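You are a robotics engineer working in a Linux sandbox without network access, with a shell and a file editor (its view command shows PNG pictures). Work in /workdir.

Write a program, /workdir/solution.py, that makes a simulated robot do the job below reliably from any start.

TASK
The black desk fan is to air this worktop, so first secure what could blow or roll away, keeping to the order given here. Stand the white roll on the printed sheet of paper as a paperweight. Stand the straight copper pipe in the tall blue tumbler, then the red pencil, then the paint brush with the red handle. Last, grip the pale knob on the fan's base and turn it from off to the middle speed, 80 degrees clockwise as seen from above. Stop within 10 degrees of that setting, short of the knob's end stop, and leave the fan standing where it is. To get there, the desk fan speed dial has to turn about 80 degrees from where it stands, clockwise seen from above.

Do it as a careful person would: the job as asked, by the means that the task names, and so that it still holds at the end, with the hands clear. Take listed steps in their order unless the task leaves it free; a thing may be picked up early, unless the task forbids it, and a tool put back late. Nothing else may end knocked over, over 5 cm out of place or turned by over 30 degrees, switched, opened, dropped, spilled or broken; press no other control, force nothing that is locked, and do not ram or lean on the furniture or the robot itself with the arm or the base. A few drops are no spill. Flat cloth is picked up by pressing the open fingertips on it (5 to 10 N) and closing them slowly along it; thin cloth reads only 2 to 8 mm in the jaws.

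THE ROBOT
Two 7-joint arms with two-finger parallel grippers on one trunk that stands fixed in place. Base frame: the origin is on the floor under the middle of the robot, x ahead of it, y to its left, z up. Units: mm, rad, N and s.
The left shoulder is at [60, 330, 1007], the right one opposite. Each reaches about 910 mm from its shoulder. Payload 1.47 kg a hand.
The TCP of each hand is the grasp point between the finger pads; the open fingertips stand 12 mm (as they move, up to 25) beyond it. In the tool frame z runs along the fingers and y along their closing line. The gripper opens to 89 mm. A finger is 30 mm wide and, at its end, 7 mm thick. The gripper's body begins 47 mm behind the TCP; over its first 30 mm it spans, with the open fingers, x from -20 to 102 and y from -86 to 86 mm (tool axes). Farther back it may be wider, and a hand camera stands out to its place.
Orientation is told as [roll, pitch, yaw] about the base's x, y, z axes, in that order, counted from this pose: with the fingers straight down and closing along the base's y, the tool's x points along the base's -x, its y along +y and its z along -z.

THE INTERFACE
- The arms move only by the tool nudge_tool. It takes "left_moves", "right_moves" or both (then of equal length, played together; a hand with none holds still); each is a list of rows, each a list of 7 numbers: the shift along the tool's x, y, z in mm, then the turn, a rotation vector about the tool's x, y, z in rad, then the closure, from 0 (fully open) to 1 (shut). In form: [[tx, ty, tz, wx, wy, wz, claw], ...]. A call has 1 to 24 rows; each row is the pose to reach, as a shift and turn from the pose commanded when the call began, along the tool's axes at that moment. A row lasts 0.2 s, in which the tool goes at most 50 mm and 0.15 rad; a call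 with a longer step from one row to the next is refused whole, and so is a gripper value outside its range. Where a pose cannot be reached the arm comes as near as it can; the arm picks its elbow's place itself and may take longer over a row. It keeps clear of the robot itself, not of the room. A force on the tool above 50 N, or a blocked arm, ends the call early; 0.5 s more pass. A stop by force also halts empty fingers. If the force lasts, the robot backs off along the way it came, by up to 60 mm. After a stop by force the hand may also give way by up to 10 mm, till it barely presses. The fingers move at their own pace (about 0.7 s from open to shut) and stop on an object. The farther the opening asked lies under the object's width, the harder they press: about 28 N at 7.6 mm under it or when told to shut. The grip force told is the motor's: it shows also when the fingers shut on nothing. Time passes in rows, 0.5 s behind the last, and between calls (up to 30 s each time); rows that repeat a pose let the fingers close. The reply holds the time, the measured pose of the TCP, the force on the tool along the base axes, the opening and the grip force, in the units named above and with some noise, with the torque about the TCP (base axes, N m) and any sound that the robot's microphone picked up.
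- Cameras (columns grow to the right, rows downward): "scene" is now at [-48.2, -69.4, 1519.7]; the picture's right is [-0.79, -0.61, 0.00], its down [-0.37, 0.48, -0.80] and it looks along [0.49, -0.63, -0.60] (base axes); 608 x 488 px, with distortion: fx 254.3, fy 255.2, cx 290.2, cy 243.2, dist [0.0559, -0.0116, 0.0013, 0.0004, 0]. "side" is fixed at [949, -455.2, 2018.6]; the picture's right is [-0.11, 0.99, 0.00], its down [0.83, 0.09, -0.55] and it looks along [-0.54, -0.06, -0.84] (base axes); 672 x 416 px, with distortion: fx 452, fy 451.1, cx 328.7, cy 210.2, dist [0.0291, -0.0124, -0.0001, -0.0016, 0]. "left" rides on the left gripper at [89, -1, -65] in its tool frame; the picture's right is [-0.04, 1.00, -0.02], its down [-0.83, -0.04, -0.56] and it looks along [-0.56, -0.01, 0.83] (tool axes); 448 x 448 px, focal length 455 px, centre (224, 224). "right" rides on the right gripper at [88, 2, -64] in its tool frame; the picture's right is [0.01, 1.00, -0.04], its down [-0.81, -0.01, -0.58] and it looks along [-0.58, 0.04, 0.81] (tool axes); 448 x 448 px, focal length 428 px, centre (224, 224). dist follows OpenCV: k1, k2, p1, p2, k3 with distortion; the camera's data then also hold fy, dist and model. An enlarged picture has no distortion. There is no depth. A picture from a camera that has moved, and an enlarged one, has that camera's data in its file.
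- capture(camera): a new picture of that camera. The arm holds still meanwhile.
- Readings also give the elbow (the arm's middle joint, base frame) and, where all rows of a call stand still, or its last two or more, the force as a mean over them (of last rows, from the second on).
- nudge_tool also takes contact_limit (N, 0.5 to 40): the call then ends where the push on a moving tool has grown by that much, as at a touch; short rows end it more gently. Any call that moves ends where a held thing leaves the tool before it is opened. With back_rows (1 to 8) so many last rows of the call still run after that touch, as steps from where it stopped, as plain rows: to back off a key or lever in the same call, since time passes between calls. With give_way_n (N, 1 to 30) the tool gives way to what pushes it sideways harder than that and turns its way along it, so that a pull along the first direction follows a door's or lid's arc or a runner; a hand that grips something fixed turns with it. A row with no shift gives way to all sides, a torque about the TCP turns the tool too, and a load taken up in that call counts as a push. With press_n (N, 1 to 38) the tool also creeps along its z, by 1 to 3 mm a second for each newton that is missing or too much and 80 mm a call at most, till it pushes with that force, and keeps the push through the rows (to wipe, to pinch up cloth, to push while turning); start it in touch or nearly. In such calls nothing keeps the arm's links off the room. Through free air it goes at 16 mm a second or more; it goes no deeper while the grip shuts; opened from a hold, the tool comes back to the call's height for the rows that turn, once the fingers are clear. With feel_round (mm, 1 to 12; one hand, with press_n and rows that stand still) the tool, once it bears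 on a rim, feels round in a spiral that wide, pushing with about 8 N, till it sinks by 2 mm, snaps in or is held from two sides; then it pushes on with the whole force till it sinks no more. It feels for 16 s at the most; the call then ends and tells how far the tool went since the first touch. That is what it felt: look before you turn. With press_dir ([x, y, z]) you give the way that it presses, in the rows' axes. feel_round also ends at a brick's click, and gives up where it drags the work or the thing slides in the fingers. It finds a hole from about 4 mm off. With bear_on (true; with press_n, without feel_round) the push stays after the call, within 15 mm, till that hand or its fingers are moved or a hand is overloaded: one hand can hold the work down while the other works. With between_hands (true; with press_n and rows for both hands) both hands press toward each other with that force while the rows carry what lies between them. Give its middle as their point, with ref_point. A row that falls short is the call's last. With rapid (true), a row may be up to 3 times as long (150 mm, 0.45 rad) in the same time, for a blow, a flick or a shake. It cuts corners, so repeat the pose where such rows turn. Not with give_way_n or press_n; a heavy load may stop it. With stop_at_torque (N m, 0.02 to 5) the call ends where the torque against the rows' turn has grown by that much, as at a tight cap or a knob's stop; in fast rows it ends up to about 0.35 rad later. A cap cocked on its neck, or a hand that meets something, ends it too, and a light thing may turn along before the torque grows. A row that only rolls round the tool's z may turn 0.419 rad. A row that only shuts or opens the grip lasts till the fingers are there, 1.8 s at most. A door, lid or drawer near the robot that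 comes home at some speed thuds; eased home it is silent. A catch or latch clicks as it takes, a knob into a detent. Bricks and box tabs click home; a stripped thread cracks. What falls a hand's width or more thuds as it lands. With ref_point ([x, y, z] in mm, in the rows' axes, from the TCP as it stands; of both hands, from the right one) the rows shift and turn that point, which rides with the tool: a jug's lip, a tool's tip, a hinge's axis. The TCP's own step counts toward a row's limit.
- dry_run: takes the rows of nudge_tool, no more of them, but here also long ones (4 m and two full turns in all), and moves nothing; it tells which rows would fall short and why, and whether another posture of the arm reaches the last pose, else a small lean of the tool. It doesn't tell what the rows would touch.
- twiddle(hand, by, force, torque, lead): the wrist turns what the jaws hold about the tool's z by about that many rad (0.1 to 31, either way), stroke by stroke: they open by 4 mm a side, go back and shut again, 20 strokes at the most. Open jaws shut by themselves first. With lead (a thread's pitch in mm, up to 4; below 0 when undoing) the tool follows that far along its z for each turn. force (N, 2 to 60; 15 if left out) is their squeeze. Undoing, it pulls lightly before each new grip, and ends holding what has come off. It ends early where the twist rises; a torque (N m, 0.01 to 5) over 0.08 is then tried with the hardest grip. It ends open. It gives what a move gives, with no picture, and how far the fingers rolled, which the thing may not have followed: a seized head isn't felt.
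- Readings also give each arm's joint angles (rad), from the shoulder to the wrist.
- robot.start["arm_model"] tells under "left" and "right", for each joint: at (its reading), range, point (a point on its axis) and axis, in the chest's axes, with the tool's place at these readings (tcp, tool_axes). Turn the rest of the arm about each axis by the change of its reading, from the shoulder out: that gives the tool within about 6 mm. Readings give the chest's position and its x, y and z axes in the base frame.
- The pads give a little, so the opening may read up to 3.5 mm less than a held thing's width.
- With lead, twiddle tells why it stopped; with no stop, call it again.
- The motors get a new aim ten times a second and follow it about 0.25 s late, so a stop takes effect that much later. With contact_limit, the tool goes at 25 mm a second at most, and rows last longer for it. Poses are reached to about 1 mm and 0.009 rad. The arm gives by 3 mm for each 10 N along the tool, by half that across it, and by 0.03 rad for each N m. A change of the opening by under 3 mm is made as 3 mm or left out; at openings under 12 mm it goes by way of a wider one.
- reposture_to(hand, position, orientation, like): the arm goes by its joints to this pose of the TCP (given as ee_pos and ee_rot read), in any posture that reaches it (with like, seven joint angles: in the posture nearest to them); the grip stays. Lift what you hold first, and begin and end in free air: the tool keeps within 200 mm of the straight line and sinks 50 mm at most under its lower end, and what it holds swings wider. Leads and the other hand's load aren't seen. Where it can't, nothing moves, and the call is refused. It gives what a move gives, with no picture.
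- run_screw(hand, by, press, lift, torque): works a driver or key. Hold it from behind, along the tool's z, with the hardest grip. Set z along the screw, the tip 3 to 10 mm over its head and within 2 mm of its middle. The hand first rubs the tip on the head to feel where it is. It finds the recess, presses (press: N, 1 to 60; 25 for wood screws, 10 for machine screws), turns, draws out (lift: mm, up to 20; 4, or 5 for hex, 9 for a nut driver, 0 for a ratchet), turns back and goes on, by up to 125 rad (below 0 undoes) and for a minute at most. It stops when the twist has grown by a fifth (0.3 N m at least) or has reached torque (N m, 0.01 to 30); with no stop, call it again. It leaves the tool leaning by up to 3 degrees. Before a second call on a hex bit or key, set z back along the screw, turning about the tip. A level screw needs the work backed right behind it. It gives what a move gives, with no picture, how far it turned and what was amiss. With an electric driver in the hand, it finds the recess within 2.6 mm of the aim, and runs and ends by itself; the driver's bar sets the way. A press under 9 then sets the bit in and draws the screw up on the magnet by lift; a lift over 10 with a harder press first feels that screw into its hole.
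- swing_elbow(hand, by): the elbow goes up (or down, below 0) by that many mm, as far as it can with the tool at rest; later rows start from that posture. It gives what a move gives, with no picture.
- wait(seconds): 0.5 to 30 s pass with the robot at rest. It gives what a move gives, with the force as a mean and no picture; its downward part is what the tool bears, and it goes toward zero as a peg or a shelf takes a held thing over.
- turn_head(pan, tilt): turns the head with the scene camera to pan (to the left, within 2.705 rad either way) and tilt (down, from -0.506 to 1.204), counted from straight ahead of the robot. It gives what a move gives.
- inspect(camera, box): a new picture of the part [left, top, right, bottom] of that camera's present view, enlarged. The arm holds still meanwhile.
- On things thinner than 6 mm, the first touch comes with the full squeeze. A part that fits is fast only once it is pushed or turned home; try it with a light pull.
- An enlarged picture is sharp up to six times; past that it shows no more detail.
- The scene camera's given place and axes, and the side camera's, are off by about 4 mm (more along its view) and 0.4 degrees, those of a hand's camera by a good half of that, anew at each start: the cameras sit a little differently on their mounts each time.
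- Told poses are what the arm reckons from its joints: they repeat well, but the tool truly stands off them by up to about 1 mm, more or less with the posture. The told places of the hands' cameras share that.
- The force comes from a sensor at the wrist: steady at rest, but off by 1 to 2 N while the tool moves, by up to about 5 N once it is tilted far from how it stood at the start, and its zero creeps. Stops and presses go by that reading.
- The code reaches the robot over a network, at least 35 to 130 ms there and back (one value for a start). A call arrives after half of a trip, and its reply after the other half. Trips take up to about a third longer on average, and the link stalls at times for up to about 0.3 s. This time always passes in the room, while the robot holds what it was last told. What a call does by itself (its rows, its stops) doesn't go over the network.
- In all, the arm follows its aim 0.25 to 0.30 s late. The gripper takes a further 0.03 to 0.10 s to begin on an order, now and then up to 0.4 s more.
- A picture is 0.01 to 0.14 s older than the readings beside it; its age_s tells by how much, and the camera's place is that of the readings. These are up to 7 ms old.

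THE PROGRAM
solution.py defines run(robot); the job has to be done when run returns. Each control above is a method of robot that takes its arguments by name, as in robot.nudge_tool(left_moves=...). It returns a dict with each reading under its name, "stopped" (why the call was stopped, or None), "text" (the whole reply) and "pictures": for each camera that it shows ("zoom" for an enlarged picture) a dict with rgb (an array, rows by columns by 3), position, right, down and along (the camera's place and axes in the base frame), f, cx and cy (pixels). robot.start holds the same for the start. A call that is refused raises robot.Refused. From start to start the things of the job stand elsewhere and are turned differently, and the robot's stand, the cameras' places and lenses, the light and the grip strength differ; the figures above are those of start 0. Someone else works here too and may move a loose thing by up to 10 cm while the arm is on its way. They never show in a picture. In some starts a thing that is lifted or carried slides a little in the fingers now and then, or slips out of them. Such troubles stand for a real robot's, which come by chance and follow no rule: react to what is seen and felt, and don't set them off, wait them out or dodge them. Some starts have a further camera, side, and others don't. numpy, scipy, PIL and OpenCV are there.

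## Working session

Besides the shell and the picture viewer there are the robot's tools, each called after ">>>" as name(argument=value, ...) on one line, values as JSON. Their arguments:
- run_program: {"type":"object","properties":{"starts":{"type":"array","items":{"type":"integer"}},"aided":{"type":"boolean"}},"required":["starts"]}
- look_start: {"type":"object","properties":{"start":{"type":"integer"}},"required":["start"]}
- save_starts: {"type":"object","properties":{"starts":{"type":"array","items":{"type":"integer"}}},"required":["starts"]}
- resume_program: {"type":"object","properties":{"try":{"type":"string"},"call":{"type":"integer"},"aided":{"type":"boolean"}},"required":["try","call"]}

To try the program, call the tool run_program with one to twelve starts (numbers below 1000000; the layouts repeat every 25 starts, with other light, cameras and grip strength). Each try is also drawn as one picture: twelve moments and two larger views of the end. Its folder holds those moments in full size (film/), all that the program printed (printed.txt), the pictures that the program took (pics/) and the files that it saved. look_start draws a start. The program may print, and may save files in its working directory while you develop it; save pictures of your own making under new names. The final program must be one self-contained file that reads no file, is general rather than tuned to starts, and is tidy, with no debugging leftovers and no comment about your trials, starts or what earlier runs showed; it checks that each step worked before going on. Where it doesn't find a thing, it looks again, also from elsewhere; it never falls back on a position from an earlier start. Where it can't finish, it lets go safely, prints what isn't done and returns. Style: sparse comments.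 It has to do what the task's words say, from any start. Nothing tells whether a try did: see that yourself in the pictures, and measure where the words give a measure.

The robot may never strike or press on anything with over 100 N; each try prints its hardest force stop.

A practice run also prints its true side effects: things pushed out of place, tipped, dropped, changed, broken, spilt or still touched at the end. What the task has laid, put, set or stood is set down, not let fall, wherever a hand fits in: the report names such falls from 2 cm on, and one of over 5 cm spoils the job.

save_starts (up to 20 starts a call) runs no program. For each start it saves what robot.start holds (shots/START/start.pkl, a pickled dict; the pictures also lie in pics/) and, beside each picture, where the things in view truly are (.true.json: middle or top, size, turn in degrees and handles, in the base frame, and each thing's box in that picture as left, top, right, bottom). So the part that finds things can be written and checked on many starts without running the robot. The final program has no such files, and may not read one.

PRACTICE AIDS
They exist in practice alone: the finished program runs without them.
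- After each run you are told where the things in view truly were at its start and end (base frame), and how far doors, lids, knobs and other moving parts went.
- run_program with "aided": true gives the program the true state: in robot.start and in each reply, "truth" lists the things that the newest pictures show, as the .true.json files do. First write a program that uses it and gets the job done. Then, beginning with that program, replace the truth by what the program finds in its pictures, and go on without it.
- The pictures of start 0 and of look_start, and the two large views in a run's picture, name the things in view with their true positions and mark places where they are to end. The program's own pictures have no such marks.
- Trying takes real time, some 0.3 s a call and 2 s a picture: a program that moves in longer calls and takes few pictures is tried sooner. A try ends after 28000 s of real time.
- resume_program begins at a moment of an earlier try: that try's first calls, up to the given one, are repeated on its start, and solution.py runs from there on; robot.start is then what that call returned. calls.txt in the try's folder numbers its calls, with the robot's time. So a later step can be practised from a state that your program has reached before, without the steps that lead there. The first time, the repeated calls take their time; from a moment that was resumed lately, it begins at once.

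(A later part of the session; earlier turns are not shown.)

```bash
cd /workdir && cat src/d_motion.py src/g_plan.py
```

```text
# ---------------------------------------------------------------- moving an arm

PARKED = np.array([0, -0.35, 0, 0.6, 0, 1.2, 0])
JOINT_WEIGHTS = np.array([1, 1, 0.7, 0.7, 0.4, 0.4, 0.2])
# Clearances go in fives: links from the room, hand from things, hand over the worktop, arm from itself, from the rest.
AMPLE_ROOM = np.array([100.0, 30, 2, 6, 30])
TRAVEL_ROOM = np.array([45.0, 25, 25, 5, 25])
UNSEEN_TOP = 1440.0
TOUCH = 4.0
EMPTY_GAP = 4.0


class Picture:
    def __init__(self, data):
        self.rgb, self.f = np.asarray(data["rgb"], np.uint8), data["f"]
        self.eye = np.asarray(data["position"], float)
        self.axes = turn(turn_vector(np.c_[data["right"], data["down"], data["along"]]))
        self.lens = np.array([[self.f, 0, data["cx"] - 0.5], [0, self.f, data["cy"] - 0.5], [0, 0, 1]])
        self.shape = self.rgb.shape[:2]
        self.hidden = np.zeros(self.shape, np.uint8)
        self.grey = None

    def pixels(self):
        return np.indices(self.shape)[::-1].reshape(2, -1).T

    def depth(self, points):
        return (points - self.eye) @ self.axes[:, 2]

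    def project(self, points):
        seen = (points - self.eye) @ self.axes @ self.lens.T
        return seen[..., :2] / np.maximum(seen[..., 2:], 1)

    def shows(self, points, border=0):
        pixels = self.project(points)
        inside = (pixels >= border) & (pixels < np.array(self.shape[::-1]) - 1 - border)
        return inside.all(-1) & (self.depth(points) > 20)

    def rays(self, pixels):
        return np.c_[pixels, np.ones(len(pixels))] @ np.linalg.inv(self.lens).T @ self.axes.T

    def on_level(self, pixels, level):
        rays = self.rays(pixels)
        return self.eye + rays * (level - self.eye[2]) / np.minimum(rays[:, 2:], -1e-3)

    def cover(self, points):
        hull = cv2.convexHull(np.round(self.project(points) * 8).astype(np.int32))
        return cv2.fillConvexPoly(np.zeros(self.shape, np.uint8), hull, 1, shift=3)

    def hide(self, centres, radii):
        shell = unit([d for d in product((-1, 0, 1), repeat=3) if any(d)])
        for centre, radius in zip(centres, radii):
            if self.depth(centre) > radius + 25:
                self.hidden |= self.cover(centre + shell * radius * 1.15)

    def balance(self, world):
        """Take the worktop's grey from this picture, if enough of it shows."""
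        points = self.on_level(self.pixels()[::97], world.level)
        sights = self.eye + np.linspace(0, 1, 40)[:, None, None] * (points - self.eye)
        bare = (world.spare(points) > 5) & (world.distance(sights).min(0) > 10) & (self.hidden.ravel()[::97] == 0)
        if bare.mean() > 0.06:
            self.grey = np.median(self.rgb.reshape(-1, 3)[::97][bare], 0).astype(np.float32) + 0.1
        return bare.mean() > 0.06


class Body:
    def __init__(self, robot):
        self.robot, self.readings, self.rng = robot, dict(robot.start), np.random.default_rng(0)
        chains = [Chain(robot.start, side) for side in SIDES]
        self.world = World([chain.shoulder for chain in chains])
        self.arms = [Arm(self, side, chain) for side, chain in zip(SIDES, chains)]

    def call(self, control, **arguments):
        try:
            reply = getattr(self.robot, control)(**arguments)
        except self.robot.Refused as refusal:
            raise Refusal(f"{control} was refused: {refusal}") from None
        self.readings.update(reply)
        return reply

    def approach(self, ways, gap, skip=(), extras=0.0):
        """Bring an arm to the last pose of the cheapest way; returns the arm and that way's index."""
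        options = []
        for arm, own in ways.items():
            costs, postures = arm.track(own, gap, skip)
            options += [(cost, arm, k, postures[k]) for k, cost in enumerate(costs + extras) if np.isfinite(cost)]
        for _, arm, k, posture in sorted(options, key=lambda option: option[0])[:9:4]:
            with suppress(NoWay):
                arm.go(posture, gap)
                return arm, k
        raise NoWay("no arm gets there")


def joint_distance(a, b):
    return norm((a - b) * JOINT_WEIGHTS)


class Router:
    """Joins two postures by straight ways of the joints. A load stays low and over the worktop, within the leeway."""

    def __init__(self, arm, goal, leeway, caution):
        self.arm, self.world, self.ends = arm, arm.world, np.array([arm.q, goal])
        room = self.room(self.ends)
        self.end_room, self.midway_room = np.minimum(room - 1.5, 0.7 * caution * room), caution * TRAVEL_ROOM
        self.most_stray = self.strays(self.ends).max(0) + leeway

    def room(self, q):
        return self.arm.room(q, self.arm.gap, self.arm.load, other_q=None)

    def strays(self, q):
        """For each posture, how far the load is toward the worktop's edge and up."""
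        if not self.arm.load:
            return np.zeros((len(q), 2))
        middle = (self.arm.chain.pose(q) @ np.r_[self.arm.load.middle, 1])[:, :3]
        return np.maximum(np.c_[-self.world.inland(middle), middle[:, 2] - self.world.level], [-90, 0])

    def fits(self, q):
        """Away from the way's ends, more clearance is wanted."""
        wanted = (self.end_room + 0.6 * self.midway_room * joint_distance(q[:, None], self.ends)[..., None]).min(1)
        roomy = self.room(q) >= np.minimum(wanted, self.midway_room)
        return roomy.all(1) & (self.strays(q) <= self.most_stray).all(1)

    def clear(self, a, b):
        q = np.linspace(a, b, int(np.abs(a - b).max() / 0.035) + 2)
        return self.fits(q[::6]).all() and self.fits(q).all()

    def extend(self, paths, via):
        for k in sorted({0, np.argmin([joint_distance(path[-1], via) for path in paths])}):
            if self.clear(paths[k][-1], via):
                paths.append(paths[k] + [via])
                return True
        return False

    def shorten(self, path):
        if len(path) == 1:
            return []
        k = next(k for k in reversed(range(len(path))) if k == 1 or self.clear(path[0], path[k]))
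        return [path[k]] + self.shorten(path[k:])

    def route(self):
        (start, goal), chain, rng = self.ends, self.arm.chain, self.arm.rng
        if self.clear(start, goal):
            return [goal]
        out, back = [[start]], [[goal]]
        for spread in (0.15, 0.3, 0.6, 0.2, 1.0, 0.4):
            vias = rng.dirichlet([0.7, 0.7, 2 * spread], 300) @ [start, goal, PARKED] + rng.normal(0, spread, (300, 7))
            vias = np.clip(vias, chain.low + 0.15, chain.high - 0.15)
            vias = vias[self.fits(vias) & (vias[:, 3] > 0.55)]
            for via in vias[np.argsort(joint_distance(vias[:, None], self.ends).sum(1))][:80]:
                if self.extend(out, via) & self.extend(back, via):
                    return self.shorten(out[-1] + back[-1][-2::-1])
        return []


class Arm:
    def __init__(self, body, side, chain):
        self.body, self.world, self.rng, self.side, self.chain = body, body.world, body.rng, side, chain
        picture = Picture(body.readings["pictures"][side])
        self.camera = np.linalg.inv(self.pose) @ pose_of(picture.eye, picture.axes)
        self.frame = picture.shape
        self.mount_error = None
        self.grey = np.full(3, 85, np.float32)
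        self.closure = 0.0
        self.load = None

    def reading(self, name):
        return np.array(self.body.readings[f"{self.side}_{name}"], float)

    @property
    def q(self):
        return self.reading("joint angles")

    @property
    def gap(self):
        return float(self.reading("finger_gap"))

    @property
    def pose(self):
        axes = Rotation.from_euler("xyz", self.reading("ee_rot")).as_matrix() @ FINGERS_DOWN
        return pose_of(self.reading("ee_pos"), axes)

    @property
    def other(self):
        return next(arm for arm in self.body.arms if arm is not self)

    def balls(self, q=None):
        centres, radii = self.chain.balls(np.atleast_2d(self.q if q is None else q), hand_balls(self.gap, self.camera))
        return centres[0], radii

    def room(self, q, gap, load=None, skip=(), other_q=PARKED):
        """For each posture, the five clearances beyond the safety margins. The hand may touch the skipped things."""
        hand = hand_balls(gap, self.camera)
        centres, radii = self.chain.balls(q, hand if load is None else np.r_[hand, load.balls()])
        links, padded = len(ARM_BALLS), radii.copy()
        padded[:links] += 14
        padded[links:links + len(hand) - FINGER_BALLS] += 4
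        if self.world.level is None:
            x, y, _ = self.chain.shoulder
            off_trunk = np.hypot(centres[..., 0] - x, np.maximum(np.abs(centres[..., 1]) - abs(y), 0))
            over = beside = np.maximum(centres[..., 2] - UNSEEN_TOP, 270 - off_trunk) - padded
        else:
            over = centres[..., 2] - self.world.level - padded + 2
            beside = np.c_[self.world.distance(centres[:, :links]),
                           self.world.distance(centres[:, links:], skip)] - padded
            beside[:, ELBOW_BALLS] -= 14

        def gaps(a, b):
            return ball_gaps(centres[:, a], radii[a], centres[:, b], radii[b])

        rest = np.r_[np.column_stack(self.other.balls(other_q)), TRUNK_BALLS]
        return np.c_[np.minimum(beside[:, 3:links].min(1), over[:, 7:links].min(1)),
                     beside[:, links:].min(1),
                     over[:, links:].min(1),
                     np.minimum(gaps(slice(18, None), slice(0, 8)), gaps(slice(links, None), slice(8, 17))) - 5,
                     ball_gaps(centres, radii, rest[:, :3], rest[:, 3]) - 15]

    def track(self, ways, gap, skip=(), tries=10):
        """For each series of tool poses: its cost (inf if it can't be followed) and the posture at its last pose."""
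        ways = np.asarray(ways)
        costs, postures = np.full(len(ways), np.inf), np.zeros((len(ways), 7))
        wrists = ways[:, 0, :3, 3] - 247 * ways[:, 0, :3, 2]
        index = np.repeat(np.flatnonzero(norm(wrists - self.chain.shoulder) < 722), tries)
        q = self.chain.guesses(ways[index, 0], self.rng)
        q[::tries] = self.q
        room, strain = np.ones(len(q)), np.zeros(len(q))
        for k in range(ways.shape[1]):
            onward, reached = self.chain.solve(q, ways[index, k], 8 if k else 30)
            stride = np.abs(onward - q).max(1) * (k > 0)
            good = reached & (stride < 0.6)
            if not good.any():
                return costs, postures
            room[good] = np.minimum(room[good], (self.room(onward[good], gap, None, skip) / AMPLE_ROOM).min(1))
            strain = np.maximum(strain, self.chain.strain(onward) + 3 * stride ** 2)
            index, q, room, strain = [each[good & (room >= 0)] for each in (index, onward, room, strain)]
        efforts = strain + 2 * (1 - room) ** 3 + 0.15 * joint_distance(q, self.q)
        for k in np.argsort(-efforts):
            costs[index[k]], postures[index[k]] = efforts[k], q[k]
        return costs, postures

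    def swing(self, goal, splits=4):
        """Go straight by the joints, in legs that keep the tool near its chord."""
        poses = self.chain.pose(np.linspace(self.q, goal, 13))
        way = poses[:, :3, 3]
        bulge, sag = norm(way - np.linspace(way[0], way[-1], 13)).max(), way[[0, -1], 2].min() - way[:, 2].min()
        if bulge < 130 and sag < 30:
            with suppress(Refusal):
                reply = self.body.call("reposture_to", hand=self.side, position=way[-1].tolist(),
                                       orientation=roll_pitch_yaw(poses[-1, :3, :3]), like=goal.tolist())
                if reply["stopped"]:
                    raise Trouble(f"the arm was stopped: {reply['stopped']}")
                if norm(self.balls()[0] - self.balls(goal)[0]).max() > 45:
                    raise NoWay("the arm took another posture than planned")
                return
        if not splits:
            raise NoWay("the arm finds no way")
        for leg in ((self.q + goal) / 2, goal):
            self.swing(leg, splits - 1)

    def travel(self, goal):
        for leeway, caution in [(45, 1), (150, 0.8)] * bool(self.load) + [(np.inf, 1), (np.inf, 0.5)]:
            route = Router(self, goal, leeway, caution).route()
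            for q in route:
                self.swing(q)
            if route:
                return
        raise NoWay("no clear way for the arm")

    def park(self):
        if norm(self.pose[:3, 3] - self.chain.pose(PARKED)[:3, 3]) > 20:
            self.travel(PARKED)

    def go(self, goal, gap):
        self.other.park()
        if not self.load and abs(self.gap - gap) > 3:
            self.jaws(gap)
        self.travel(goal)

    def rise(self):
        """Draw the arm up over its shoulder before anything has been seen."""
        raised = PARKED.copy()
        raised[0], raised[6] = self.chain.sense * bearing(self.pose[:3, 3] - self.chain.shoulder), 0.8 * self.q[6]
        self.swing(raised)
        self.swing(PARKED)

    def follow(self, poses, **options):
        """Pass through the poses, one row each; tells why the arm stopped early."""
        for first in range(0, len(poses), 24):
            part = np.array(poses[first:first + 24])
            rows = [[*map(float, step[:3, 3]), *map(float, turn_vector(step[:3, :3])), self.closure]
                    for step in np.linalg.inv(self.pose) @ part]
            stopped = self.body.call("nudge_tool", **{f"{self.side}_moves": rows}, **options)["stopped"]
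            if stopped or norm(self.pose[:3, 3] - part[-1, :3, 3]) > 8:
                return stopped or "it fell short"
        return None

    def line(self, *goals, pace=25.0, **options):
        poses = [self.pose]
        for goal in goals:
            angle = norm(turn_vector(goal[:3, :3] @ poses[-1][:3, :3].T))
            poses += between(poses[-1], goal, int(max(norm((goal - poses[-1])[:3, 3]) / pace, angle / 0.1)) + 1)
        return self.follow(poses[1:], **options)

    def move(self, *goals, **options):
        stopped = self.line(*goals, **options)
        if stopped:
            raise Trouble(f"the hand was stopped: {stopped}")

    def feel(self, *goals, pace=5.0):
        return self.line(*goals, pace=pace, contact_limit=TOUCH)

    def lower(self, goal, doubt):
        """Sink till something is touched, slowly near the goal; tells how far over it the hand stopped."""
        if not self.feel(shifted(goal, doubt * UP)):
            self.feel(shifted(goal, -doubt * UP), pace=1.2)
        return self.pose[2, 3] - goal[2, 3]

    @contextmanager
    def leaving_by(self, *poses):
        try:
            yield
        finally:
            self.line(*poses, pace=15)

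    def jaws(self, gap):
        self.closure = float(np.clip(1 - gap / FULL_GAP, 0, 1))
        self.body.call("nudge_tool", **{f"{self.side}_moves": [[0, 0, 0, 0, 0, 0, self.closure]] * 3})

    def forget_load(self):
        """The load is gone from the hand: expect it on the worktop below."""
        thing, self.load = replace(self.load, pose=self.pose @ self.load.pose), None
        self.world.things[thing.name] = thing.at([*thing.middle[:2], self.world.level], thing.yaw)

    def check_load(self):
        if self.gap < EMPTY_GAP:
            raise Trouble(f"the {self.load.name} slipped out of the fingers")

    def picture(self, zoom=1):
        if zoom == 1:
            data = self.body.call("capture", camera=self.side)["pictures"][self.side]
        else:
            box = [int(size * (1 + sign / zoom) / 2) for sign in (-1, 1) for size in self.frame[::-1]]
            data = self.body.call("inspect", camera=self.side, box=box)["pictures"]["zoom"]
        picture = Picture(data)
        if self.mount_error is not None:
            picture.eye = picture.eye + picture.axes[:, :2] @ self.mount_error
        for arm in self.body.arms:
            picture.hide(*arm.balls())
        picture.hide(TRUNK_BALLS[:, :3], TRUNK_BALLS[:, 3])
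        finger = np.array(list(product((-18, 18), (-1.5, 9), (2.5, -40)))) + [0, self.gap / 2, tip_length(self.gap)]
        for sign in (-1, 1):
            picture.hidden |= picture.cover(apply(self.pose, finger * [1, sign, 1]))
        if self.load:
            picture.hidden |= picture.cover(apply(self.pose, self.load.corners()))
        picture.grey = self.grey
        if self.world.worktop and picture.balance(self.world):
            self.grey = picture.grey
        return picture

    def aim(self, camera):
        return camera @ np.linalg.inv(self.camera)
# ---------------------------------------------------------------- choosing grips and places

PAD = np.array([[x, 0, -z] for x in np.linspace(-15, 15, 31) for z in range(37)], float)
HOVER = 40.0
RELAY_COST = 3.0
FALL_COST = 0.05
# Where along a rod it may be gripped and how wide it is there, as shares of its size, and the cost.
PLAIN_GRIPS = [(along, 1, 0) for along in (-0.38, -0.2, 0, 0.2, 0.38)]
BRUSH_GRIPS = [(-0.3, 1, 0), (-0.19, 1, 0), (-0.42, 1, 2), (0.12, 0.4, 0), (0.36, 0.6, 1)]
# How far off the tumbler's axis a rod's lower end is put, as a share of its width, and its outward lean in degrees.
SEATING = {"pipe": (0.06, 8.5), "pencil": (0.17, 4.5), "brush": (0.19, -4.5)}


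@dataclass
class Grip:
    """The tool's pose and the gripped point in the thing's frame. Jaws set on with a skew swing it into line."""
    pose: np.ndarray
    point: np.ndarray
    width: float
    cost: float
    opening: float = FULL_GAP
    skew: float = 0.0

    def swung(self, pose, share=1.0):
        return turned_about(pose, apply(pose, self.point), UP * self.skew * share)

    def on(self, pose):
        return self.swung(pose) @ self.pose


@dataclass
class Pick:
    arm: Arm
    thing: Thing
    grip: Grip
    posture: np.ndarray
    cost: float
    relay: np.ndarray = None


@dataclass
class Seat:
    """Where a rod is let go: the tool's pose and the rod's lower end, in the tumbler's frame."""
    tumbler: Thing
    pose: np.ndarray
    end: np.ndarray


def opening_for(thing, skew=0.0, play=26.0):
    return min(FULL_GAP, (thing.size[1] + 22 * abs(np.sin(skew))) / np.cos(skew) + play)


def release_gap(rod):
    return rod.size[1] + (20 if rod.name == "brush" else 6)


def lowest_corner(axes, gap):
    return ((PAD + tip_length(gap) * UP) @ axes[2]).min()


def low_grip(axes, width, height):
    """The pose in which the pads just reach the ground and bear on a low thing at the origin."""
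    pad, lowest = (PAD + tip_length(width) * UP) @ axes.T, lowest_corner(axes, width)
    x, y, _ = pad[pad[:, 2] < lowest + height].mean(0)
    return pose_of([-x, -y, -lowest], axes)


def roll_grips(roll):
    _, width, height = roll.size
    point = (height - 24) * UP
    azimuths = range(0, 360, 15) if roll.upright else range(-30, 31, 10)
    tilts = range(0, 81, 20) if roll.upright else range(30, 91, 15)
    for azimuth, tilt, camera_up in product(azimuths, tilts, (False, True)):
        axes = tool_axes(rad(azimuth), rad(tilt), camera_up)
        cost = (tilt / 80 if roll.upright else azimuth / 25) ** 2
        yield Grip(pose_of(point - 5 * axes[:, 2], axes), point, width, cost)


def rod_grips(rod):
    length, width, height = rod.size
    places = BRUSH_GRIPS if rod.name == "brush" else PLAIN_GRIPS
    for (along, across, cost), tilt, camera_up in product(places, range(-60, 61, 15), (False, True)):
        point = np.array([along * length, 0, 0])
        pose = low_grip(tool_axes(0.0, rad(tilt), camera_up), across * width, height)
        yield Grip(shifted(pose, point), point, across * width, cost + (tilt / 60) ** 4)


def grips_for(world, thing, skew, play):
    """Those grips at that skew that do not swing the thing against another."""
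    opening, shares = opening_for(thing, skew, play), np.linspace(0, 1, 6 if skew else 1)
    for grip, angle in product(rod_grips(thing) if thing.name in RODS else roll_grips(thing), {skew, -skew}):
        tilt = np.arccos(np.clip(-grip.on(thing.pose)[2, 2], -1, 1))
        grip = replace(grip, opening=opening, skew=angle, cost=grip.cost + 30 * (skew * tilt) ** 2)
        swing = [replace(thing, pose=grip.swung(thing.pose, share)).balls() for share in shares]
        room = [(world.distance(balls[:, :3], [thing.name]) - balls[:, 3]).min() for balls in swing]
        if min(room) >= min(room[0], 3):
            yield grip


def pick_way(goal):
    """From the grip straight up, then back to where the hand's camera sees the place."""
    return [goal] + [shifted(goal, HOVER * UP - back * goal[:3, 2]) for back in (0, 25, 50, 75)]


def placing_way(goal):
    """Covers the empty hand's way out, and ends over the place."""
    way = pick_way(goal)
    return way[::-1] + way[1:2]


def pick_costs(arm, thing, poses, grips):
    ways = [pick_way(grip.on(pose)) for pose in poses for grip in grips]
    costs, postures = arm.track(ways, grips[0].opening, [thing.name], tries=8)
    costs = costs.reshape(len(poses), -1) + [grip.cost for grip in grips]
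    return costs, postures.reshape(len(poses), -1, 7)


def sheet_places(world, roll):
    offsets = np.array([[0, 0, 0], [-25, 0, 0], [25, 0, 0], [-50, 0, 0], [50, 0, 0], [0, -20, 0], [0, 20, 0]])
    feet = apply(world.things["sheet"].pose, offsets)
    costs = norm(offsets) / 12 + np.maximum(0, roll.size[0] / 2 + 8 - world.distance(feet, ["roll"]))
    return [pose_of(foot, turn(UP * yaw)) for foot in feet for yaw in rad(range(0, 360, 30))], np.repeat(costs, 12)


def spare_places(body, thing):
    world, places = body.world, []
    for room in (28, 15, 5):
        spots = world.spots(room + 10, [thing.name])
        spots = spots[world.reach(spots) < 800]
        if len(spots) and len(places) < 30:
            laid = [thing.at(spot, body.rng.uniform(0, 2 * np.pi)) for spot in body.rng.choice(spots, 400)]
            places += [other.pose for other in laid if world.spare(other.footprint(), [thing.name]).min() > room]
    return places[:90]


def seat_for(arm, rod, grip, side):
    """The deepest seat toward that side at which the hand stays clear of the tumbler. The brush goes handle first."""
    tumbler, (off_axis, lean) = arm.world.things["tumbler"], SEATING[rod.name]
    side = side * [1, 0.6 if rod.name == "brush" else 1, 0]
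    offset, flip = off_axis * tumbler.size[1] * side, turn(UP * np.pi * (rod.name != "brush" and grip.point[0] > 0))
    upright = pose_of(offset, turn(rad(lean) * np.cross(UP, side)) @ turn([0, np.pi / 2, 0]))
    tool = upright @ pose_of(-rod.size * [1, 0, 1] / 2, flip) @ grip.pose
    balls, heights = hand_balls(release_gap(rod), arm.camera), np.arange(tumbler.size[2] + 80, 9, -2.0)
    centres = tumbler.foot + apply(tool, balls[:, :3]) + heights[:, None, None] * UP
    clear = (tumbler.distance(centres) - balls[:, 3]).min(1) > 3
    lift = heights[max(np.cumprod(clear).sum() - 1, 0)] * UP
    return Seat(tumbler, shifted(tool, lift), offset + lift)


def seats_for(arm, rod, grip):
    return [seat_for(arm, rod, grip, side) for side in np.r_[heading(rad(range(0, 360, 45))), np.zeros((1, 3))]]


def highest_release(rod, tumbler):
    """With its lower end no higher than this, the rod's middle lies well under the rim."""
    return tumbler.size[2] - rod.size[0] / 2 - 15


def seat_cost(seat, rod, tumbler):
    return FALL_COST * seat.end[2] if seat.end[2] < highest_release(rod, tumbler) else np.inf


def seat_way(seat, yaw):
    """From the seat up, over to the tumbler's axis, and out of its mouth."""
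    rim = seat.tumbler.size[2]
    ends = [*np.linspace(seat.end, [*seat.end[:2], rim - 38], 3), (rim - 15) * UP, (rim + 30) * UP]
    return [pose_of(seat.tumbler.foot, turn(UP * yaw)) @ shifted(seat.pose, end - seat.end) for end in ends]


def goal_cost(arm, thing, grip):
    if thing.name == "roll":
        places, costs = sheet_places(arm.world, thing)
        ways = [pick_way(place @ grip.pose) for place in places]
        return (arm.track(ways, FULL_GAP, ["roll"], tries=8)[0] + costs).min()
    tumbler = arm.world.things["tumbler"]
    seat = seat_for(arm, thing, grip, heading(np.pi))
    camera_up = seat.pose[2, 0] > 0
    cost = seat_cost(seat, thing, tumbler) + 0.7 * camera_up
    if np.isinf(cost):
        return cost
    ways = [seat_way(seat, yaw) for yaw in rad(range(0, 360, 20))]
    return cost + arm.track(ways, release_gap(thing), [thing.name, "tumbler"], tries=8)[0].min()


def goal_costs(arm, thing, grips):
    """Grips that differ only by a turn about the upright share their cost."""
    keys = [tuple(np.round([*grip.pose[2], *grip.pose[:3, 3] @ grip.pose[:3, [0, 2]]], 2)) for grip in grips]
    costs = {key: goal_cost(arm, thing, grip) for key, grip in dict(zip(keys, grips)).items()}
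    return np.array([costs[key] for key in keys])


def best_pick(body, thing, grips):
    """The grip that gets the thing to its goal, or else to a place from where another one does."""
    picking = {arm: [part[0] for part in pick_costs(arm, thing, [thing.pose], grips)] for arm in body.arms}
    ending = {arm: goal_costs(arm, thing, grips) for arm in body.arms}
    picks = [Pick(arm, thing, grip, posture, cost) for arm in body.arms
             for grip, posture, cost in zip(grips, picking[arm][1], picking[arm][0] + ending[arm])]
    best = min(picks, key=lambda pick: pick.cost)
    own = np.array([grip.cost for grip in grips])
    square = [replace(grip, skew=0.0, opening=opening_for(thing)) for grip in grips]
    places = spare_places(body, thing)
    if not places or best.cost < min((costs + own).min() for costs in ending.values()) + RELAY_COST:
        return best
    onward = np.full(len(places), np.inf)
    for arm in body.arms:
        chosen = np.argsort(ending[arm] + own)[:5]
        costs = pick_costs(arm, thing, places, [square[k] for k in chosen])[0]
        onward = np.minimum(onward, (costs + ending[arm][chosen]).min(1))
    for arm in body.arms:
        chosen = np.argsort(picking[arm][0])[:4]
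        costs = pick_costs(arm, thing, places, [square[k] for k in chosen])[0] + picking[arm][0][chosen]
        costs = costs / 2 + onward[:, None] + RELAY_COST
        place, k = np.unravel_index(np.argmin(costs), costs.shape)
        if costs[place, k] < best.cost:
            best = Pick(arm, thing, grips[chosen[k]], picking[arm][1][chosen[k]], costs[place, k], places[place])
    return best


def plan_pick(body, thing):
    """In a tight spot, the jaws open less or are set on with a skew."""
    end_for_end = [] if thing.upright else [replace(thing, pose=turned_about(thing.pose, thing.middle, UP * np.pi))]
    for skew, play in ((0, 26), (0, 13), (18, 14), (35, 16), (50, 18)):
        options = [(same, list(grips_for(body.world, same, rad(skew), play))) for same in [thing] + end_for_end]
        picks = [best_pick(body, same, grips) for same, grips in options if grips]
        if any(np.isfinite(pick.cost) for pick in picks):
            return min(picks, key=lambda pick: pick.cost)
    raise Trouble(f"no arm can take the {thing.name} to its place")


def off_knob(pose):
    return shifted(pose, 10 * UP - 50 * pose[:3, 2])


def knob_ways(knob, angle):
    """Ways back from the end of a clockwise stroke to its start, each with a step away at both ends."""
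    width, _, height = knob.size
    ways = []
    for tilt, camera_up, azimuth in product(range(45, 86, 10), (False, True), range(0, 360, 10)):
        grip = shifted(low_grip(tool_axes(rad(azimuth), rad(tilt), camera_up), width, height / 2), knob.foot + 3 * UP)
        arc = [turned_about(grip, knob.foot, -UP * part) for part in np.linspace(angle, 0, 7)]
        ways.append([off_knob(arc[0]), *arc, off_knob(grip)])
    return ways
```

```bash
cd /workdir && cat src/i_job.py
```

```text
# ---------------------------------------------------------------- handling things

KNOB_TURN = rad(80)
KNOB_TORQUE = 0.8
TRIES = 10


def check_place(arm, thing, least):
    """Glance at the thing. Where a close look has already cleared up a doubt, less of it need show."""
    doubts = sum(norm(place - thing.middle) < 12 for place in arm.world.doubted)
    if shown_share(arm.picture(), thing, granted=600) < least / 3 ** doubts:
        arm.world.doubted.append(thing.middle)
        raise Trouble(f"the {thing.name} is no longer where it was seen")


def grasp(pick):
    arm, thing, grip = pick.arm, pick.thing, pick.grip
    goal, hover = pick_way(grip.on(thing.pose))[:2]
    arm.go(pick.posture, grip.opening)
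    check_place(arm, thing, 0.7)
    arm.move(hover)
    check_place(arm, thing, 0.6)
    with arm.leaving_by(hover):
        if thing.name in RODS:
            # Open fingers are shorter, so they touch down lower than they close.
            shorter = lowest_corner(goal[:3, :3], arm.gap) - lowest_corner(goal[:3, :3], grip.width)
            over = arm.lower(shifted(goal, -shorter * UP), 5)
            if over > 4:
                raise Trouble(f"a finger met something at the {thing.name}")
            arm.move(shifted(goal, (max(over, -2) + 1) * UP))
        elif arm.feel(goal) and arm.pose[2, 3] > goal[2, 3] + 6:
            raise Trouble(f"a finger met the {thing.name}")
        arm.jaws(0)
        if abs(arm.gap - grip.width) > 0.25 * grip.width + 4:
            arm.jaws(grip.opening)
            raise Trouble(f"the jaws did not close on the {thing.name} as they should")
        arm.load = replace(arm.world.things.pop(thing.name), pose=np.linalg.inv(grip.pose))
    arm.check_load()


def set_down(arm, places, extras=0.0):
    if not places:
        raise NoWay(f"there is no room to put the {arm.load.name} down")
    opening = opening_for(arm.load)
    ways = [placing_way(place @ np.linalg.inv(arm.load.pose)) for place in places]
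    *way_out, goal, hover = ways[arm.body.approach({arm: ways}, opening, extras=extras)[1]]
    with arm.leaving_by(hover, way_out[0]):
        arm.lower(goal, 7)
        arm.check_load()
        arm.jaws(opening)
        arm.forget_load()


def take(body, name):
    """Pick the thing up with a grip that gets it to its goal, putting it down in between where need be."""
    for _ in range(3):
        pick = plan_pick(body, find(body, name))
        grasp(pick)
        if pick.relay is None:
            return pick
        set_down(pick.arm, [pick.relay] * 4)
    raise Trouble(f"no grip on the {name} gets it to its place")


def free_hands(body):
    for arm in body.arms:
        if arm.load:
            arm.jaws(0)
            if arm.gap < EMPTY_GAP:
                arm.forget_load()
            else:
                set_down(arm, spare_places(body, arm.load))


def under_end(rod, seat, yaw, wider):
    """How much each point of the tumbler's floor lies under the rod's end."""
    off_end = (FLOOR * seat.tumbler.size) @ turn(UP * yaw) - seat.end
    return np.exp(-norm(off_end[:, :2] / (np.minimum(rod.size[:0:-1], 30) / 2 + wider)) ** 2)


def seating_cost(rod, seat, yaw, clutter):
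    """A rod goes where the floor is bare, and close to the others while the brush is still to come."""
    under, around = [np.average(clutter, weights=under_end(rod, seat, yaw, wider)) for wider in (4, 20)]
    leaves_room = (rod.name != "brush") * (5 * around + 2 * seat.end[:2].any())
    return FALL_COST * seat.end[2] + 12 * under - leaves_room


def try_seat(arm, seat, yaw, most_short):
    """Lower the held rod toward the seat; tells whether it went far enough to be let go."""
    rod, tumbler, way = arm.load, seat.tumbler, seat_way(seat, yaw)
    arm.feel(*way[-2::-1])
    short = arm.pose[2, 3] - way[0][2, 3]
    with arm.leaving_by(*[pose for pose in way if pose[2, 3] > arm.pose[2, 3]]):
        arm.check_load()
        if seat.end[2] + short > tumbler.size[2] - 25:
            raise Trouble(f"the {rod.name} met the tumbler's rim")
        if short > most_short or seat.end[2] + short > highest_release(rod, tumbler):
            return False
        check_place(arm, tumbler, 0.5)
        arm.jaws(release_gap(rod))
        arm.load = None
        if rod.size[0] > tumbler.size[2]:
            arm.world.things[rod.name] = Thing("block", tumbler.pose, np.r_[tumbler.size[:2], rod.size[0]] + 15)
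        return True


def insert(pick, clutter):
    arm, rod, things = pick.arm, pick.arm.load, pick.arm.world.things
    tumbler, seats = things["tumbler"], seats_for(arm, rod, pick.grip)
    options = list(product(seats, rad(range(0, 360, 20))))
    ways, costs = [seat_way(*option) for option in options], [seating_cost(rod, *option, clutter) for option in options]
    seat, yaw = options[arm.body.approach({arm: ways}, release_gap(rod), ["tumbler"], costs)[1]]
    try:
        for attempt in range(8):
            if try_seat(arm, seat, yaw, 15 + 9 * attempt):
                return
            clutter = clutter + under_end(rod, seat, yaw, 0)
            others = [other for other in seats if other is not seat]
            seat = others[np.argmin([seating_cost(rod, other, yaw, clutter) for other in others])]
        raise Trouble(f"the {rod.name} does not go down into the tumbler")
    except Trouble:
        # The tumbler may have been moved, so the rod is put aside well clear of it.
        with arm.world.keeping_off(tumbler, [160, 160, 0]):
            free_hands(arm.body)
        raise


def approach_knob(body, angle, opening):
    """Bring a hand before the knob for the longest part of the turn that it can manage."""
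    for part in (angle, angle / 2, angle / 3):
        ways = knob_ways(body.world.things["knob"], part)
        with suppress(NoWay):
            arm, k = body.approach(dict.fromkeys(body.arms, ways), opening, ["knob"])
            return arm, ways[k][-2], part
    raise Trouble("no arm can turn the knob")


def stroke(body, angle):
    """Grip the knob and turn it clockwise by at most the angle; returns how far the hand turned."""
    knob = body.world.things["knob"]
    opening = knob.size[0] + 20
    arm, grip, part = approach_knob(body, angle, opening)
    try:
        if arm.feel(grip):
            raise Trouble("a finger met the fan")
        arm.jaws(0)
        if abs(arm.gap - knob.size[0]) > 7:
            raise Trouble("the jaws did not close on the knob")
        start, steps = arm.pose, np.linspace(0, part, int(abs(part) / 0.065) + 2)[1:]
        arc = [turned_about(start, knob.foot, -UP * step) for step in steps]
        arm.follow(arc, stop_at_torque=KNOB_TORQUE, contact_limit=15)
        return -turn_vector(arm.pose[:3, :3] @ start[:3, :3].T)[2]
    finally:
        arm.jaws(opening)
        arm.line(off_knob(arm.pose), pace=15)


# ---------------------------------------------------------------- the job

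class Job:
    def __init__(self, robot):
        self.body = Body(robot)
        self.world = self.body.world
        self.before = {}
        self.handled = set()
        self.knob_off = None

    def get_ready(self):
        if self.world.level is None:
            for arm in self.body.arms:
                arm.rise()
        survey(self.body)
        feel_level(self.body)

    def weigh_sheet_down(self):
        if "roll" in self.handled:
            find(self.body, "roll")
        find(self.body, "sheet")
        self.handled.add("roll")
        arm = take(self.body, "roll").arm
        set_down(arm, *sheet_places(self.world, arm.load))
        roll, sheet = find(self.body, "roll"), find(self.body, "sheet")
        off_middle = np.abs(apply(np.linalg.inv(sheet.pose), roll.foot))
        if not roll.upright or (off_middle > (sheet.size - roll.size) / 2)[:2].any():
            raise Trouble("the roll does not stand on the sheet")

    def look_inside(self):
        pictures = []
        tumbler = find(self.body, "tumbler", pictures)
        return max(pictures, key=lambda picture: unit(picture.eye - tumbler.foot)[2]), tumbler

    def stand_in_tumbler(self, name):
        inside = self.look_inside()
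        before = self.before.setdefault(name, mouth_view(*inside))
        try:
            pick = take(self.body, name)
        except Missing:
            if name in self.handled or shows_more(before, mouth_view(*inside)):
                return
            raise
        insert(pick, floor_clutter(*inside))
        self.handled.add(name)
        if not shows_more(before, mouth_view(*self.look_inside())):
            raise Trouble(f"the {name} does not show in the tumbler")

    def ridge_bearing(self):
        pictures, knobs = [], []
        for _ in range(5):
            knob = find(self.body, "knob", pictures)
            for other in knobs:
                apart = wrapped(other.yaw - knob.yaw, np.pi)
                if abs(apart) < rad(4) and norm(other.foot - knob.foot) < 10:
                    fan = replace(self.world.things["fan"], size=np.full(3, knob.size[0] / KNOB_SHARE))
                    fan = fan.at([*(knob.foot + other.foot)[:2] / 2, self.world.level], fan.yaw)
                    self.world.things.update(fan=fan, knob=knob_of(fan))
                    return knob.yaw + apart / 2
            knobs.append(knob)
        raise Trouble("the knob's setting cannot be read")

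    def set_knob(self):
        for _ in range(4):
            ridge = self.ridge_bearing()
            self.knob_off = ridge if self.knob_off is None else self.knob_off
            left = wrapped(ridge - self.knob_off + KNOB_TURN - rad(20), np.pi) + rad(20)
            if abs(left) < rad(5):
                return
            for _ in range(5):
                if abs(left) > rad(2):
                    left -= stroke(self.body, left)
        raise Trouble("the knob does not stay at the middle speed")

    def persist(self, step):
        """Whatever goes wrong, the step starts over with empty hands and a new look."""
        for tries_left in reversed(range(TRIES)):
            try:
                free_hands(self.body)
                return step()
            except Exception as trouble:
                if isinstance(trouble, Missing) or not tries_left:
                    raise

    def run(self):
        steps = [("find the worktop", self.get_ready), ("stand the roll on the sheet", self.weigh_sheet_down),
                 *[(f"stand the {name} in the tumbler", partial(self.stand_in_tumbler, name)) for name in RODS],
                 ("turn the knob to the middle speed", self.set_knob)]
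        try:
            while steps:
                self.persist(steps[0][1])
                steps.pop(0)
        except Exception as trouble:
            print(f"Stopped because {trouble}. Not done: {', '.join(title for title, _ in steps)}.")
        for arm in self.body.arms:
            try:
                self.persist(arm.park)
            except Exception as trouble:
                print(f"The {arm.side} arm is not drawn back, because {trouble}.")


def run(robot):
    Job(robot).run()
```

```bash
cd /workdir && cat src/h_look.py && cat dev/reb.py dev/x_log.py dev/tr.sh dev/lg.sh dev/build.sh dev/ed.py
```

```text
# ---------------------------------------------------------------- looking for things

# The camera's distance, and its elevations in degrees from the best to the worst.
VIEWS = {"roll": (340, (58, 72, 45)), "sheet": (430, (70, 55, 45)), "tumbler": (330, (88, 78, 62, 48)),
         "knob": (240, (40, 32, 48)), "wide": (520, (75, 60, 45, 35)), **{rod: (340, (75, 60, 45)) for rod in RODS}}
MOST_LOOKS = 30


def survey_triple(body, azimuth):
    target = TRUNK_BALLS[0, :3] * [1, 1, 0] + 880 * heading(azimuth) + 1060 * UP
    arm = min(body.arms, key=lambda arm: norm(target - arm.chain.shoulder))
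    away = (target - arm.chain.shoulder) * [1, 1, 0]
    out, across = unit(away), np.cross(UP, unit(away))
    stands = product(np.clip(norm(away) - 430, 210, 320) + np.array([0, -40, 40, 80]), (640, 610))
    ways = [[arm.aim(camera_pose(arm.chain.shoulder + reach * out + height * UP + shift, target))
             for shift in (-35 * across, 55 * out + 10 * UP, 35 * across)] for reach, height in stands] * 3
    way = ways[body.approach({arm: ways}, FULL_GAP, extras=0.3 * (np.arange(len(ways)) % 8))[1]]
    pictures = [arm.picture()]
    for pose in way[1::-1]:
        arm.move(pose)
        pictures.append(arm.picture())
    return pictures


def survey(body):
    """Chart the worktop that the head faces, sweeping wider till the fan shows."""
    pan, triples = body.readings["head pan, tilt"][0], []
    for sweep in ((30, 10, -10, -30), (-50, 0, 50), (75, -75)):
        for offset in sweep:
            with suppress(NoWay):
                triples.append(survey_triple(body, pan + rad(offset)))
        if triples:
            chart(body.world, triples)
        if "fan" in body.world.things:
            return
    raise Trouble("the worktop with the fan is nowhere to be seen")


def feel_level(body):
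    """Touch three bare spots among the things with the fingertips, for the worktop's exact height."""
    world, gap, errors = body.world, 40.0, []
    spots = world.spots(35)
    if not len(spots):
        raise Trouble("there is no bare spot on the worktop")
    spots = body.rng.choice(spots, 150)
    grips = [low_grip(tool_axes(azimuth, rad(20), True), gap, 1) for azimuth in body.rng.uniform(0, 2 * np.pi, 150)]
    ways = [placing_way(shifted(grip, spot)) for grip, spot in zip(grips, spots)]
    centre = np.mean([thing.foot for thing in world.things.values()], 0)
    extras = norm(spots - centre) / 300 - np.minimum(world.spare(spots), 70) / 20
    for _ in range(3):
        arm, k = body.approach(dict.fromkeys(body.arms, ways), gap, extras=extras)
        with arm.leaving_by(ways[k][-1]):
            errors.append(arm.lower(ways[k][-2], 25))
        extras += 3 * (norm(spots - spots[k]) < 60)
    error = np.median(errors)
    if abs(error) > 23:
        raise Trouble("the worktop was not felt where it was seen")
    world.level += error
    for thing in world.things.values():
        thing.pose = shifted(thing.pose, error * UP)


def face(arms, target, view, skip, dislike):
    """Point a hand's camera at the target along a clear line of sight; dislike gives a cost for each camera pose."""
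    body, (distance, elevations) = arms[0].body, VIEWS[view]
    cameras, extras = [], []
    for (rank, up), around in product(enumerate(rad(elevations)), rad(range(0, 360, 20))):
        sight = np.cos(up) * heading(around) + np.sin(up) * UP
        clear = body.world.distance(target + np.linspace(40, distance, 25)[:, None] * sight, skip).min()
        for roll in (0, np.pi):
            cameras.append(camera_pose(target + distance * sight, target, roll))
            extras.append(0.7 * rank + 4 * np.clip(1 - clear / 60, 0, 2) ** 2 + dislike(cameras[-1]))
    return body.approach({arm: [[arm.aim(camera)] for camera in cameras] for arm in arms}, FULL_GAP, extras=extras)[0]


def spot(arm, name, close=True):
    if name == "knob":
        picture, fan = arm.picture(zoom=2 if close else 1), arm.world.things["fan"]
        x, y, _ = picture.on_level([picture.lens[:2, 2]], knob_of(fan).middle[2])[0]
        found = [fit_knob(picture, fan.at([x, y, fan.foot[2]], fan.yaw))]
        return picture, [sighting for sighting in found if norm(sighting.thing.foot - fan.foot) < 160]
    picture = arm.picture()
    note_moves(arm.world, picture)
    return picture, sightings(picture, name, arm.world)


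def sure(found):
    return bool(found) and found[0].misfit < 1


def calibrate(arm, picture, thing):
    """Seen with the camera turned about, a thing seems to shift by twice the mount's error. Returns it corrected."""
    with suppress(NoWay):
        face([arm], thing.middle, thing.name, [thing.name], lambda camera: 6 * camera[:3, 0] @ picture.axes[:, 0])
        again, found = spot(arm, thing.name)
        if sure(found) and norm(found[0].thing.middle - thing.middle) < 25:
            first, second = [a[:, :2] - np.outer(a[:, 2], a[2, :2]) / a[2, 2] for a in (picture.axes, again.axes)]
            shift = found[0].thing.middle - thing.middle
            arm.mount_error = np.linalg.lstsq(np.r_[first - second, 0.4 * np.eye(2)], np.r_[shift, 0, 0], rcond=None)[0]
            return replace(thing, pose=shifted(thing.pose, first @ arm.mount_error))
    return thing


def sweep_targets(world, origin):
    points = world.worktop.points[::3, ::3].reshape(-1, 3)
    points, targets = points[(world.reach(points) < 900) & (world.inland(points) > 30)], []
    for point in sorted(points, key=lambda point: norm(point - origin)):
        if all(norm(point - target) > 260 for target in targets):
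            targets.append(point)
    return targets


def note_moves(world, picture):
    for name in set(ROUND) & set(world.things):
        for sighting in sightings(picture, name, world)[:1]:
            if sighting.misfit < 0.75 and 20 < norm(sighting.thing.middle - world.things[name].middle) < 160:
                world.things[name] = sighting.thing


def find(body, name, pictures=None):
    """Look closely where the thing was last seen, from two sides, then all over, following up what looks like it.

    The pictures are added to the given list, and taken from elsewhere than those already in it.
    """
    world, pictures = body.world, [] if pictures is None else pictures
    last = world.things.get(name, world.things["fan"]).middle
    visited = [last] * (name in world.things)
    agenda = [(place, name) for place in visited * 2]

    def follow_up(found, at):
        for sighting in found[:8]:
            fresh = all(norm(sighting.thing.middle - place) > 30 for place in visited)
            if sighting.misfit < (4 if fresh else 1):
                visited.append(sighting.thing.middle)
                agenda.insert(at if sighting.misfit < 2.5 else at + 2, (visited[-1], name))
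                at += 1

    def repetition(camera):
        return sum(6 * max(0, 1 - norm(camera[:3, 3] - picture.eye) / 180) for picture in pictures)

    follow_up(world.leads.pop(name, []), len(agenda))
    agenda += [(target, "wide") for target in sweep_targets(world, last) * 2]
    for _ in range(MOST_LOOKS):
        if not agenda:
            break
        target, view = agenda.pop(0)
        with suppress(NoWay):
            arm = face(body.arms, target, view, [name, *RODS], repetition)
            picture, found = spot(arm, name, view == name)
            pictures.append(picture)
            if name == "roll" and not sure(found):
                found = trace_roll(pictures[-3:], world, body.rng)
            if view == name and sure(found):
                thing = found[0].thing if arm.mount_error is not None else calibrate(arm, picture, found[0].thing)
                world.things[name] = thing
                world.worktop.discount([thing])
                return thing
            follow_up(found, 0)
    raise Missing(f"the {name} is nowhere to be seen")
# rebuild(run) -> Body on a Fake robot with the run's world
from fake import *
def rebuild(run,k=-1):
    D=pickle.load(open(f'/workdir/runs/{run}/log.pkl','rb')); st,P,T=survey_log(f'/workdir/runs/{run}/log.pkl'); c=f'/tmp/w_{run}.pkl'
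    if os.path.exists(c): w=pickle.load(open(c,'rb'))
    else:
        n=sum('survey' in p.rd['tag'] for p in P)
        w=World([Chain(st,k).shoulder for k in SIDES]); chart(w,[P[k:k+3] for k in range(0,n,3)]); pickle.dump(w,open(c,'wb'))
    r=Fake(st); r.q={k:PARKED.copy() for k in SIDES}; body=Body(r); body.world.__dict__.update(w.__dict__); body.readings.update(r.state())
    body.first=dict(w.things); w=body.world; lv,th=D[2][k][1]
    for t in body.first.values(): t.pose=shifted(t.pose,(lv-w.level)*UP)
    w.level=lv; grey={}
    for p in P: p.grey=grey.get(p.side,np.full(3,85,np.float32)); p.balance(w); grey[p.side]=p.grey; p.tag=p.rd['tag']
    w.things={n:Thing(n,*v) for n,v in th.items()}; body.D=D
    return body,P
import pickle, traceback, time
LOG=[]; TRUTH={}; TEXT=[]
np.set_printoptions(precision=1,suppress=True,linewidth=200)
def note(*a): TEXT.append(' '.join(str(x) for x in a))
def stack(): return '>'.join(f.name for f in traceback.extract_stack()[:-2] if f.filename==stack.__code__.co_filename and f.name not in('run','wrapper','picture','call','line','follow','_run','<lambda>','attempt','persist','weigh_sheet_down','stand_in_tumbler','get_ready','try_seat','__exit__','set_knob','approach','go','travel'))
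_picture=Arm.picture
def picture(self,zoom=1):
    p=_picture(self,zoom); rd=self.body.readings
    LOG.append((self.side,dict({k:v for k,v in rd.items() if k not in('pictures','arm_model')},tag=CUR[0]+' '+stack().replace('>spot','').split('>')[-1]),dict(rd['pictures'][self.side if zoom==1 else 'zoom'],position=p.eye),p.hidden))
    note('   PIC',len(LOG)-1,self.side,LOG[-1][1]['tag']); return p
Arm.picture=picture
_call=Body.call
def call(self,control,**a):
    try: r=_call(self,control,**a)
    except Trouble as e: note('   REFUSED',stack(),str(e)[:150]); raise
    TRUTH.update({t['name']:t for t in r.get('truth',[])}); N[0]+=1
    CALLS.append((N[0],control,{s:(r.get(s+'_joint angles'),r.get(s+'_finger_gap')) for s in SIDES},[(x.side,x.load.name,x.load.pose,x.load.size) for x in self.arms if x.load],a.get('like')))
    if control not in('capture','inspect'):
        s=a.get('hand') or ('left' if 'left_moves' in a else 'right'); A=np.array
        note(f"  {N[0]} t{r['t']}",control[:5],s[0],stack(),A(r[s+'_ee_pos']),'F',A(r[s+'_force']),'M',np.round(r[s+'_moment'],2).tolist(),'g',r[s+'_finger_gap'],('STOP '+str(r['stopped'])[:90]) if r['stopped'] else '',r.get('heard') or '')
    return r
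Body.call=call
CUR=['']; N=[0]; CALLS=[]
def traced(name,show=lambda a,r:''):
    f=globals()[name]
    def wrapper(*a,**k):
        names=[x for x in a if isinstance(x,str)]; old=CUR[0]
        if names: CUR[0]=names[0]
        t=time.process_time()
        try: r=f(*a,**k)
        except Exception as e: note('!!',name,names,type(e).__name__,e); raise
        finally: CUR[0]=old
        note('==',name,names,show(a,r),f'cpu{time.process_time()-t:.0f}'); return r
    globals()[name]=wrapper
def sh_thing(t): return f'{t.foot} yaw {np.degrees(t.yaw):.0f} {t.size} {"" if t.upright else "LYING"}'
traced('find',lambda a,r:sh_thing(r))
traced('plan_pick',lambda a,p:f"{p.arm.side} tilt {np.degrees(np.arccos(-p.grip.pose[2,2])):.0f} {'u' if p.grip.pose[2,0]>0 else 'd'} along {p.grip.point[0]:.0f} skew {p.grip.skew:.1f} open {p.grip.opening:.0f} cost {p.cost:.1f} {'RELAY' if p.relay is not None else ''}")
traced('feel_level',lambda a,r:a[0].world.level)
traced('survey',lambda a,r:f'{a[0].world.level} '+' | '.join(n+' '+sh_thing(t) for n,t in a[0].world.things.items()))
traced('insert',lambda a,r:r); traced('grasp'); traced('set_down'); traced('stroke',lambda a,r:f'{np.degrees(a[1]):.1f} -> {np.degrees(r):.1f}'); traced('free_hands')
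_travel=Arm.travel
def travel(self,goal):
    try: return _travel(self,goal)
    except NoWay as e: note('   NOWAY',e); raise
Arm.travel=travel
_spot=spot
def spot(arm,name,close=True):
    p,f=_spot(arm,name,close); TEXT[-1]+=f" {'' if close else 'wide'} el{np.degrees(np.arcsin(-p.axes[2,2])):.0f} "+str([round(float(x.misfit),1) for x in f[:3]]); return p,f
_differ=shows_more
def shows_more(a,b): note('== differ',np.round(np.percentile(np.where(norm(MOUTH[:, None] - MOUTH) < 0.085, norm(b[:, None] - a), np.inf).min(1),95),2)); return _differ(a,b)
_share=shown_share
def shown_share(p,t,**k):
    r=_share(p,t,**k)
    if t.size[2]>0: note('== share',t.name,round(float(r),2))
    return r
traced('calibrate',lambda a,r:f'{a[0].side} {a[0].mount_error}')
_persist=Job.persist
def persist(self,step):
    def wrapper():
        try: return step()
        except Exception as e: note('TROUBLE',type(e).__name__,e,'' if isinstance(e,Trouble) else traceback.format_exc()); WORLDS.append((N[0],plain(self.world))); raise
    return _persist(self,wrapper)
Job.persist=persist; WORLDS=[]
def plain(w): return w.level,{n:(t.pose.copy(),t.size.copy()) for n,t in w.things.items()}
def run(robot):
    job=Job(robot)
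    try: job.run()
    except Exception: note(traceback.format_exc()); raise
    finally:
        WORLDS.append((N[0],plain(job.world)))
        pickle.dump((dict(robot.start),LOG,WORLDS,CALLS),open('log.pkl','wb')); open('log.txt','w').write('\n'.join(TEXT)+'\n')
#!/bin/bash
cd /workdir/runs; for d in $1*; do echo "## $d pics $(grep -c PIC $d/log.txt) wide $(grep -c ' wide ' $d/log.txt) relay $(grep -c RELAY $d/log.txt) differ $(grep '== differ' $d/log.txt | cut -d' ' -f3 | tr '\n' ' ') tshare $(grep '== share tumbler' $d/log.txt | cut -d' ' -f4 | tr '\n' ' ')"; grep -n 'TROUBLE\|Error\|NOWAY' $d/log.txt | cut -c1-150; done
#!/bin/bash
# lg.sh run from to : compact log lines
sed -n "$2,$3p" /workdir/runs/$1/log.txt | sed -E 's/ M \[[^]]*\]//; s/stopped in //; s/\((left|right) hand\)//; s/the force on the tool/force/; s/ +/ /g; s/\[ /[/g; s/look_inside>|take>|find>|ridge_bearing>//g; s/(>swing)+/>sw/' | cut -c1-${4:-135}
#!/bin/bash
cd /workdir; out=${OUT:-solution.py}; : > $out; first=1
for f in src/*.py "$@"; do [ $first = 1 ] || printf '\n\n' >> $out; first=0; cat $f >> $out; done
cp $out dev/sol.py 2>/dev/null; python3 -m py_compile $out
def sub(f,a,b,n=1):
    f='/workdir/'+f; s=open(f).read(); assert a in s,(f,a); open(f,'w').write(s.replace(a,b) if n==0 else s.replace(a,b,n))
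def cut(f,a,b,new):
    """replace from a up to (not including) b; b=None -> end"""
    f='/workdir/'+f; s=open(f).read(); i=s.index(a); j=len(s) if b is None else s.index(b,i); open(f,'w').write(s[:i]+new+s[j:])
```

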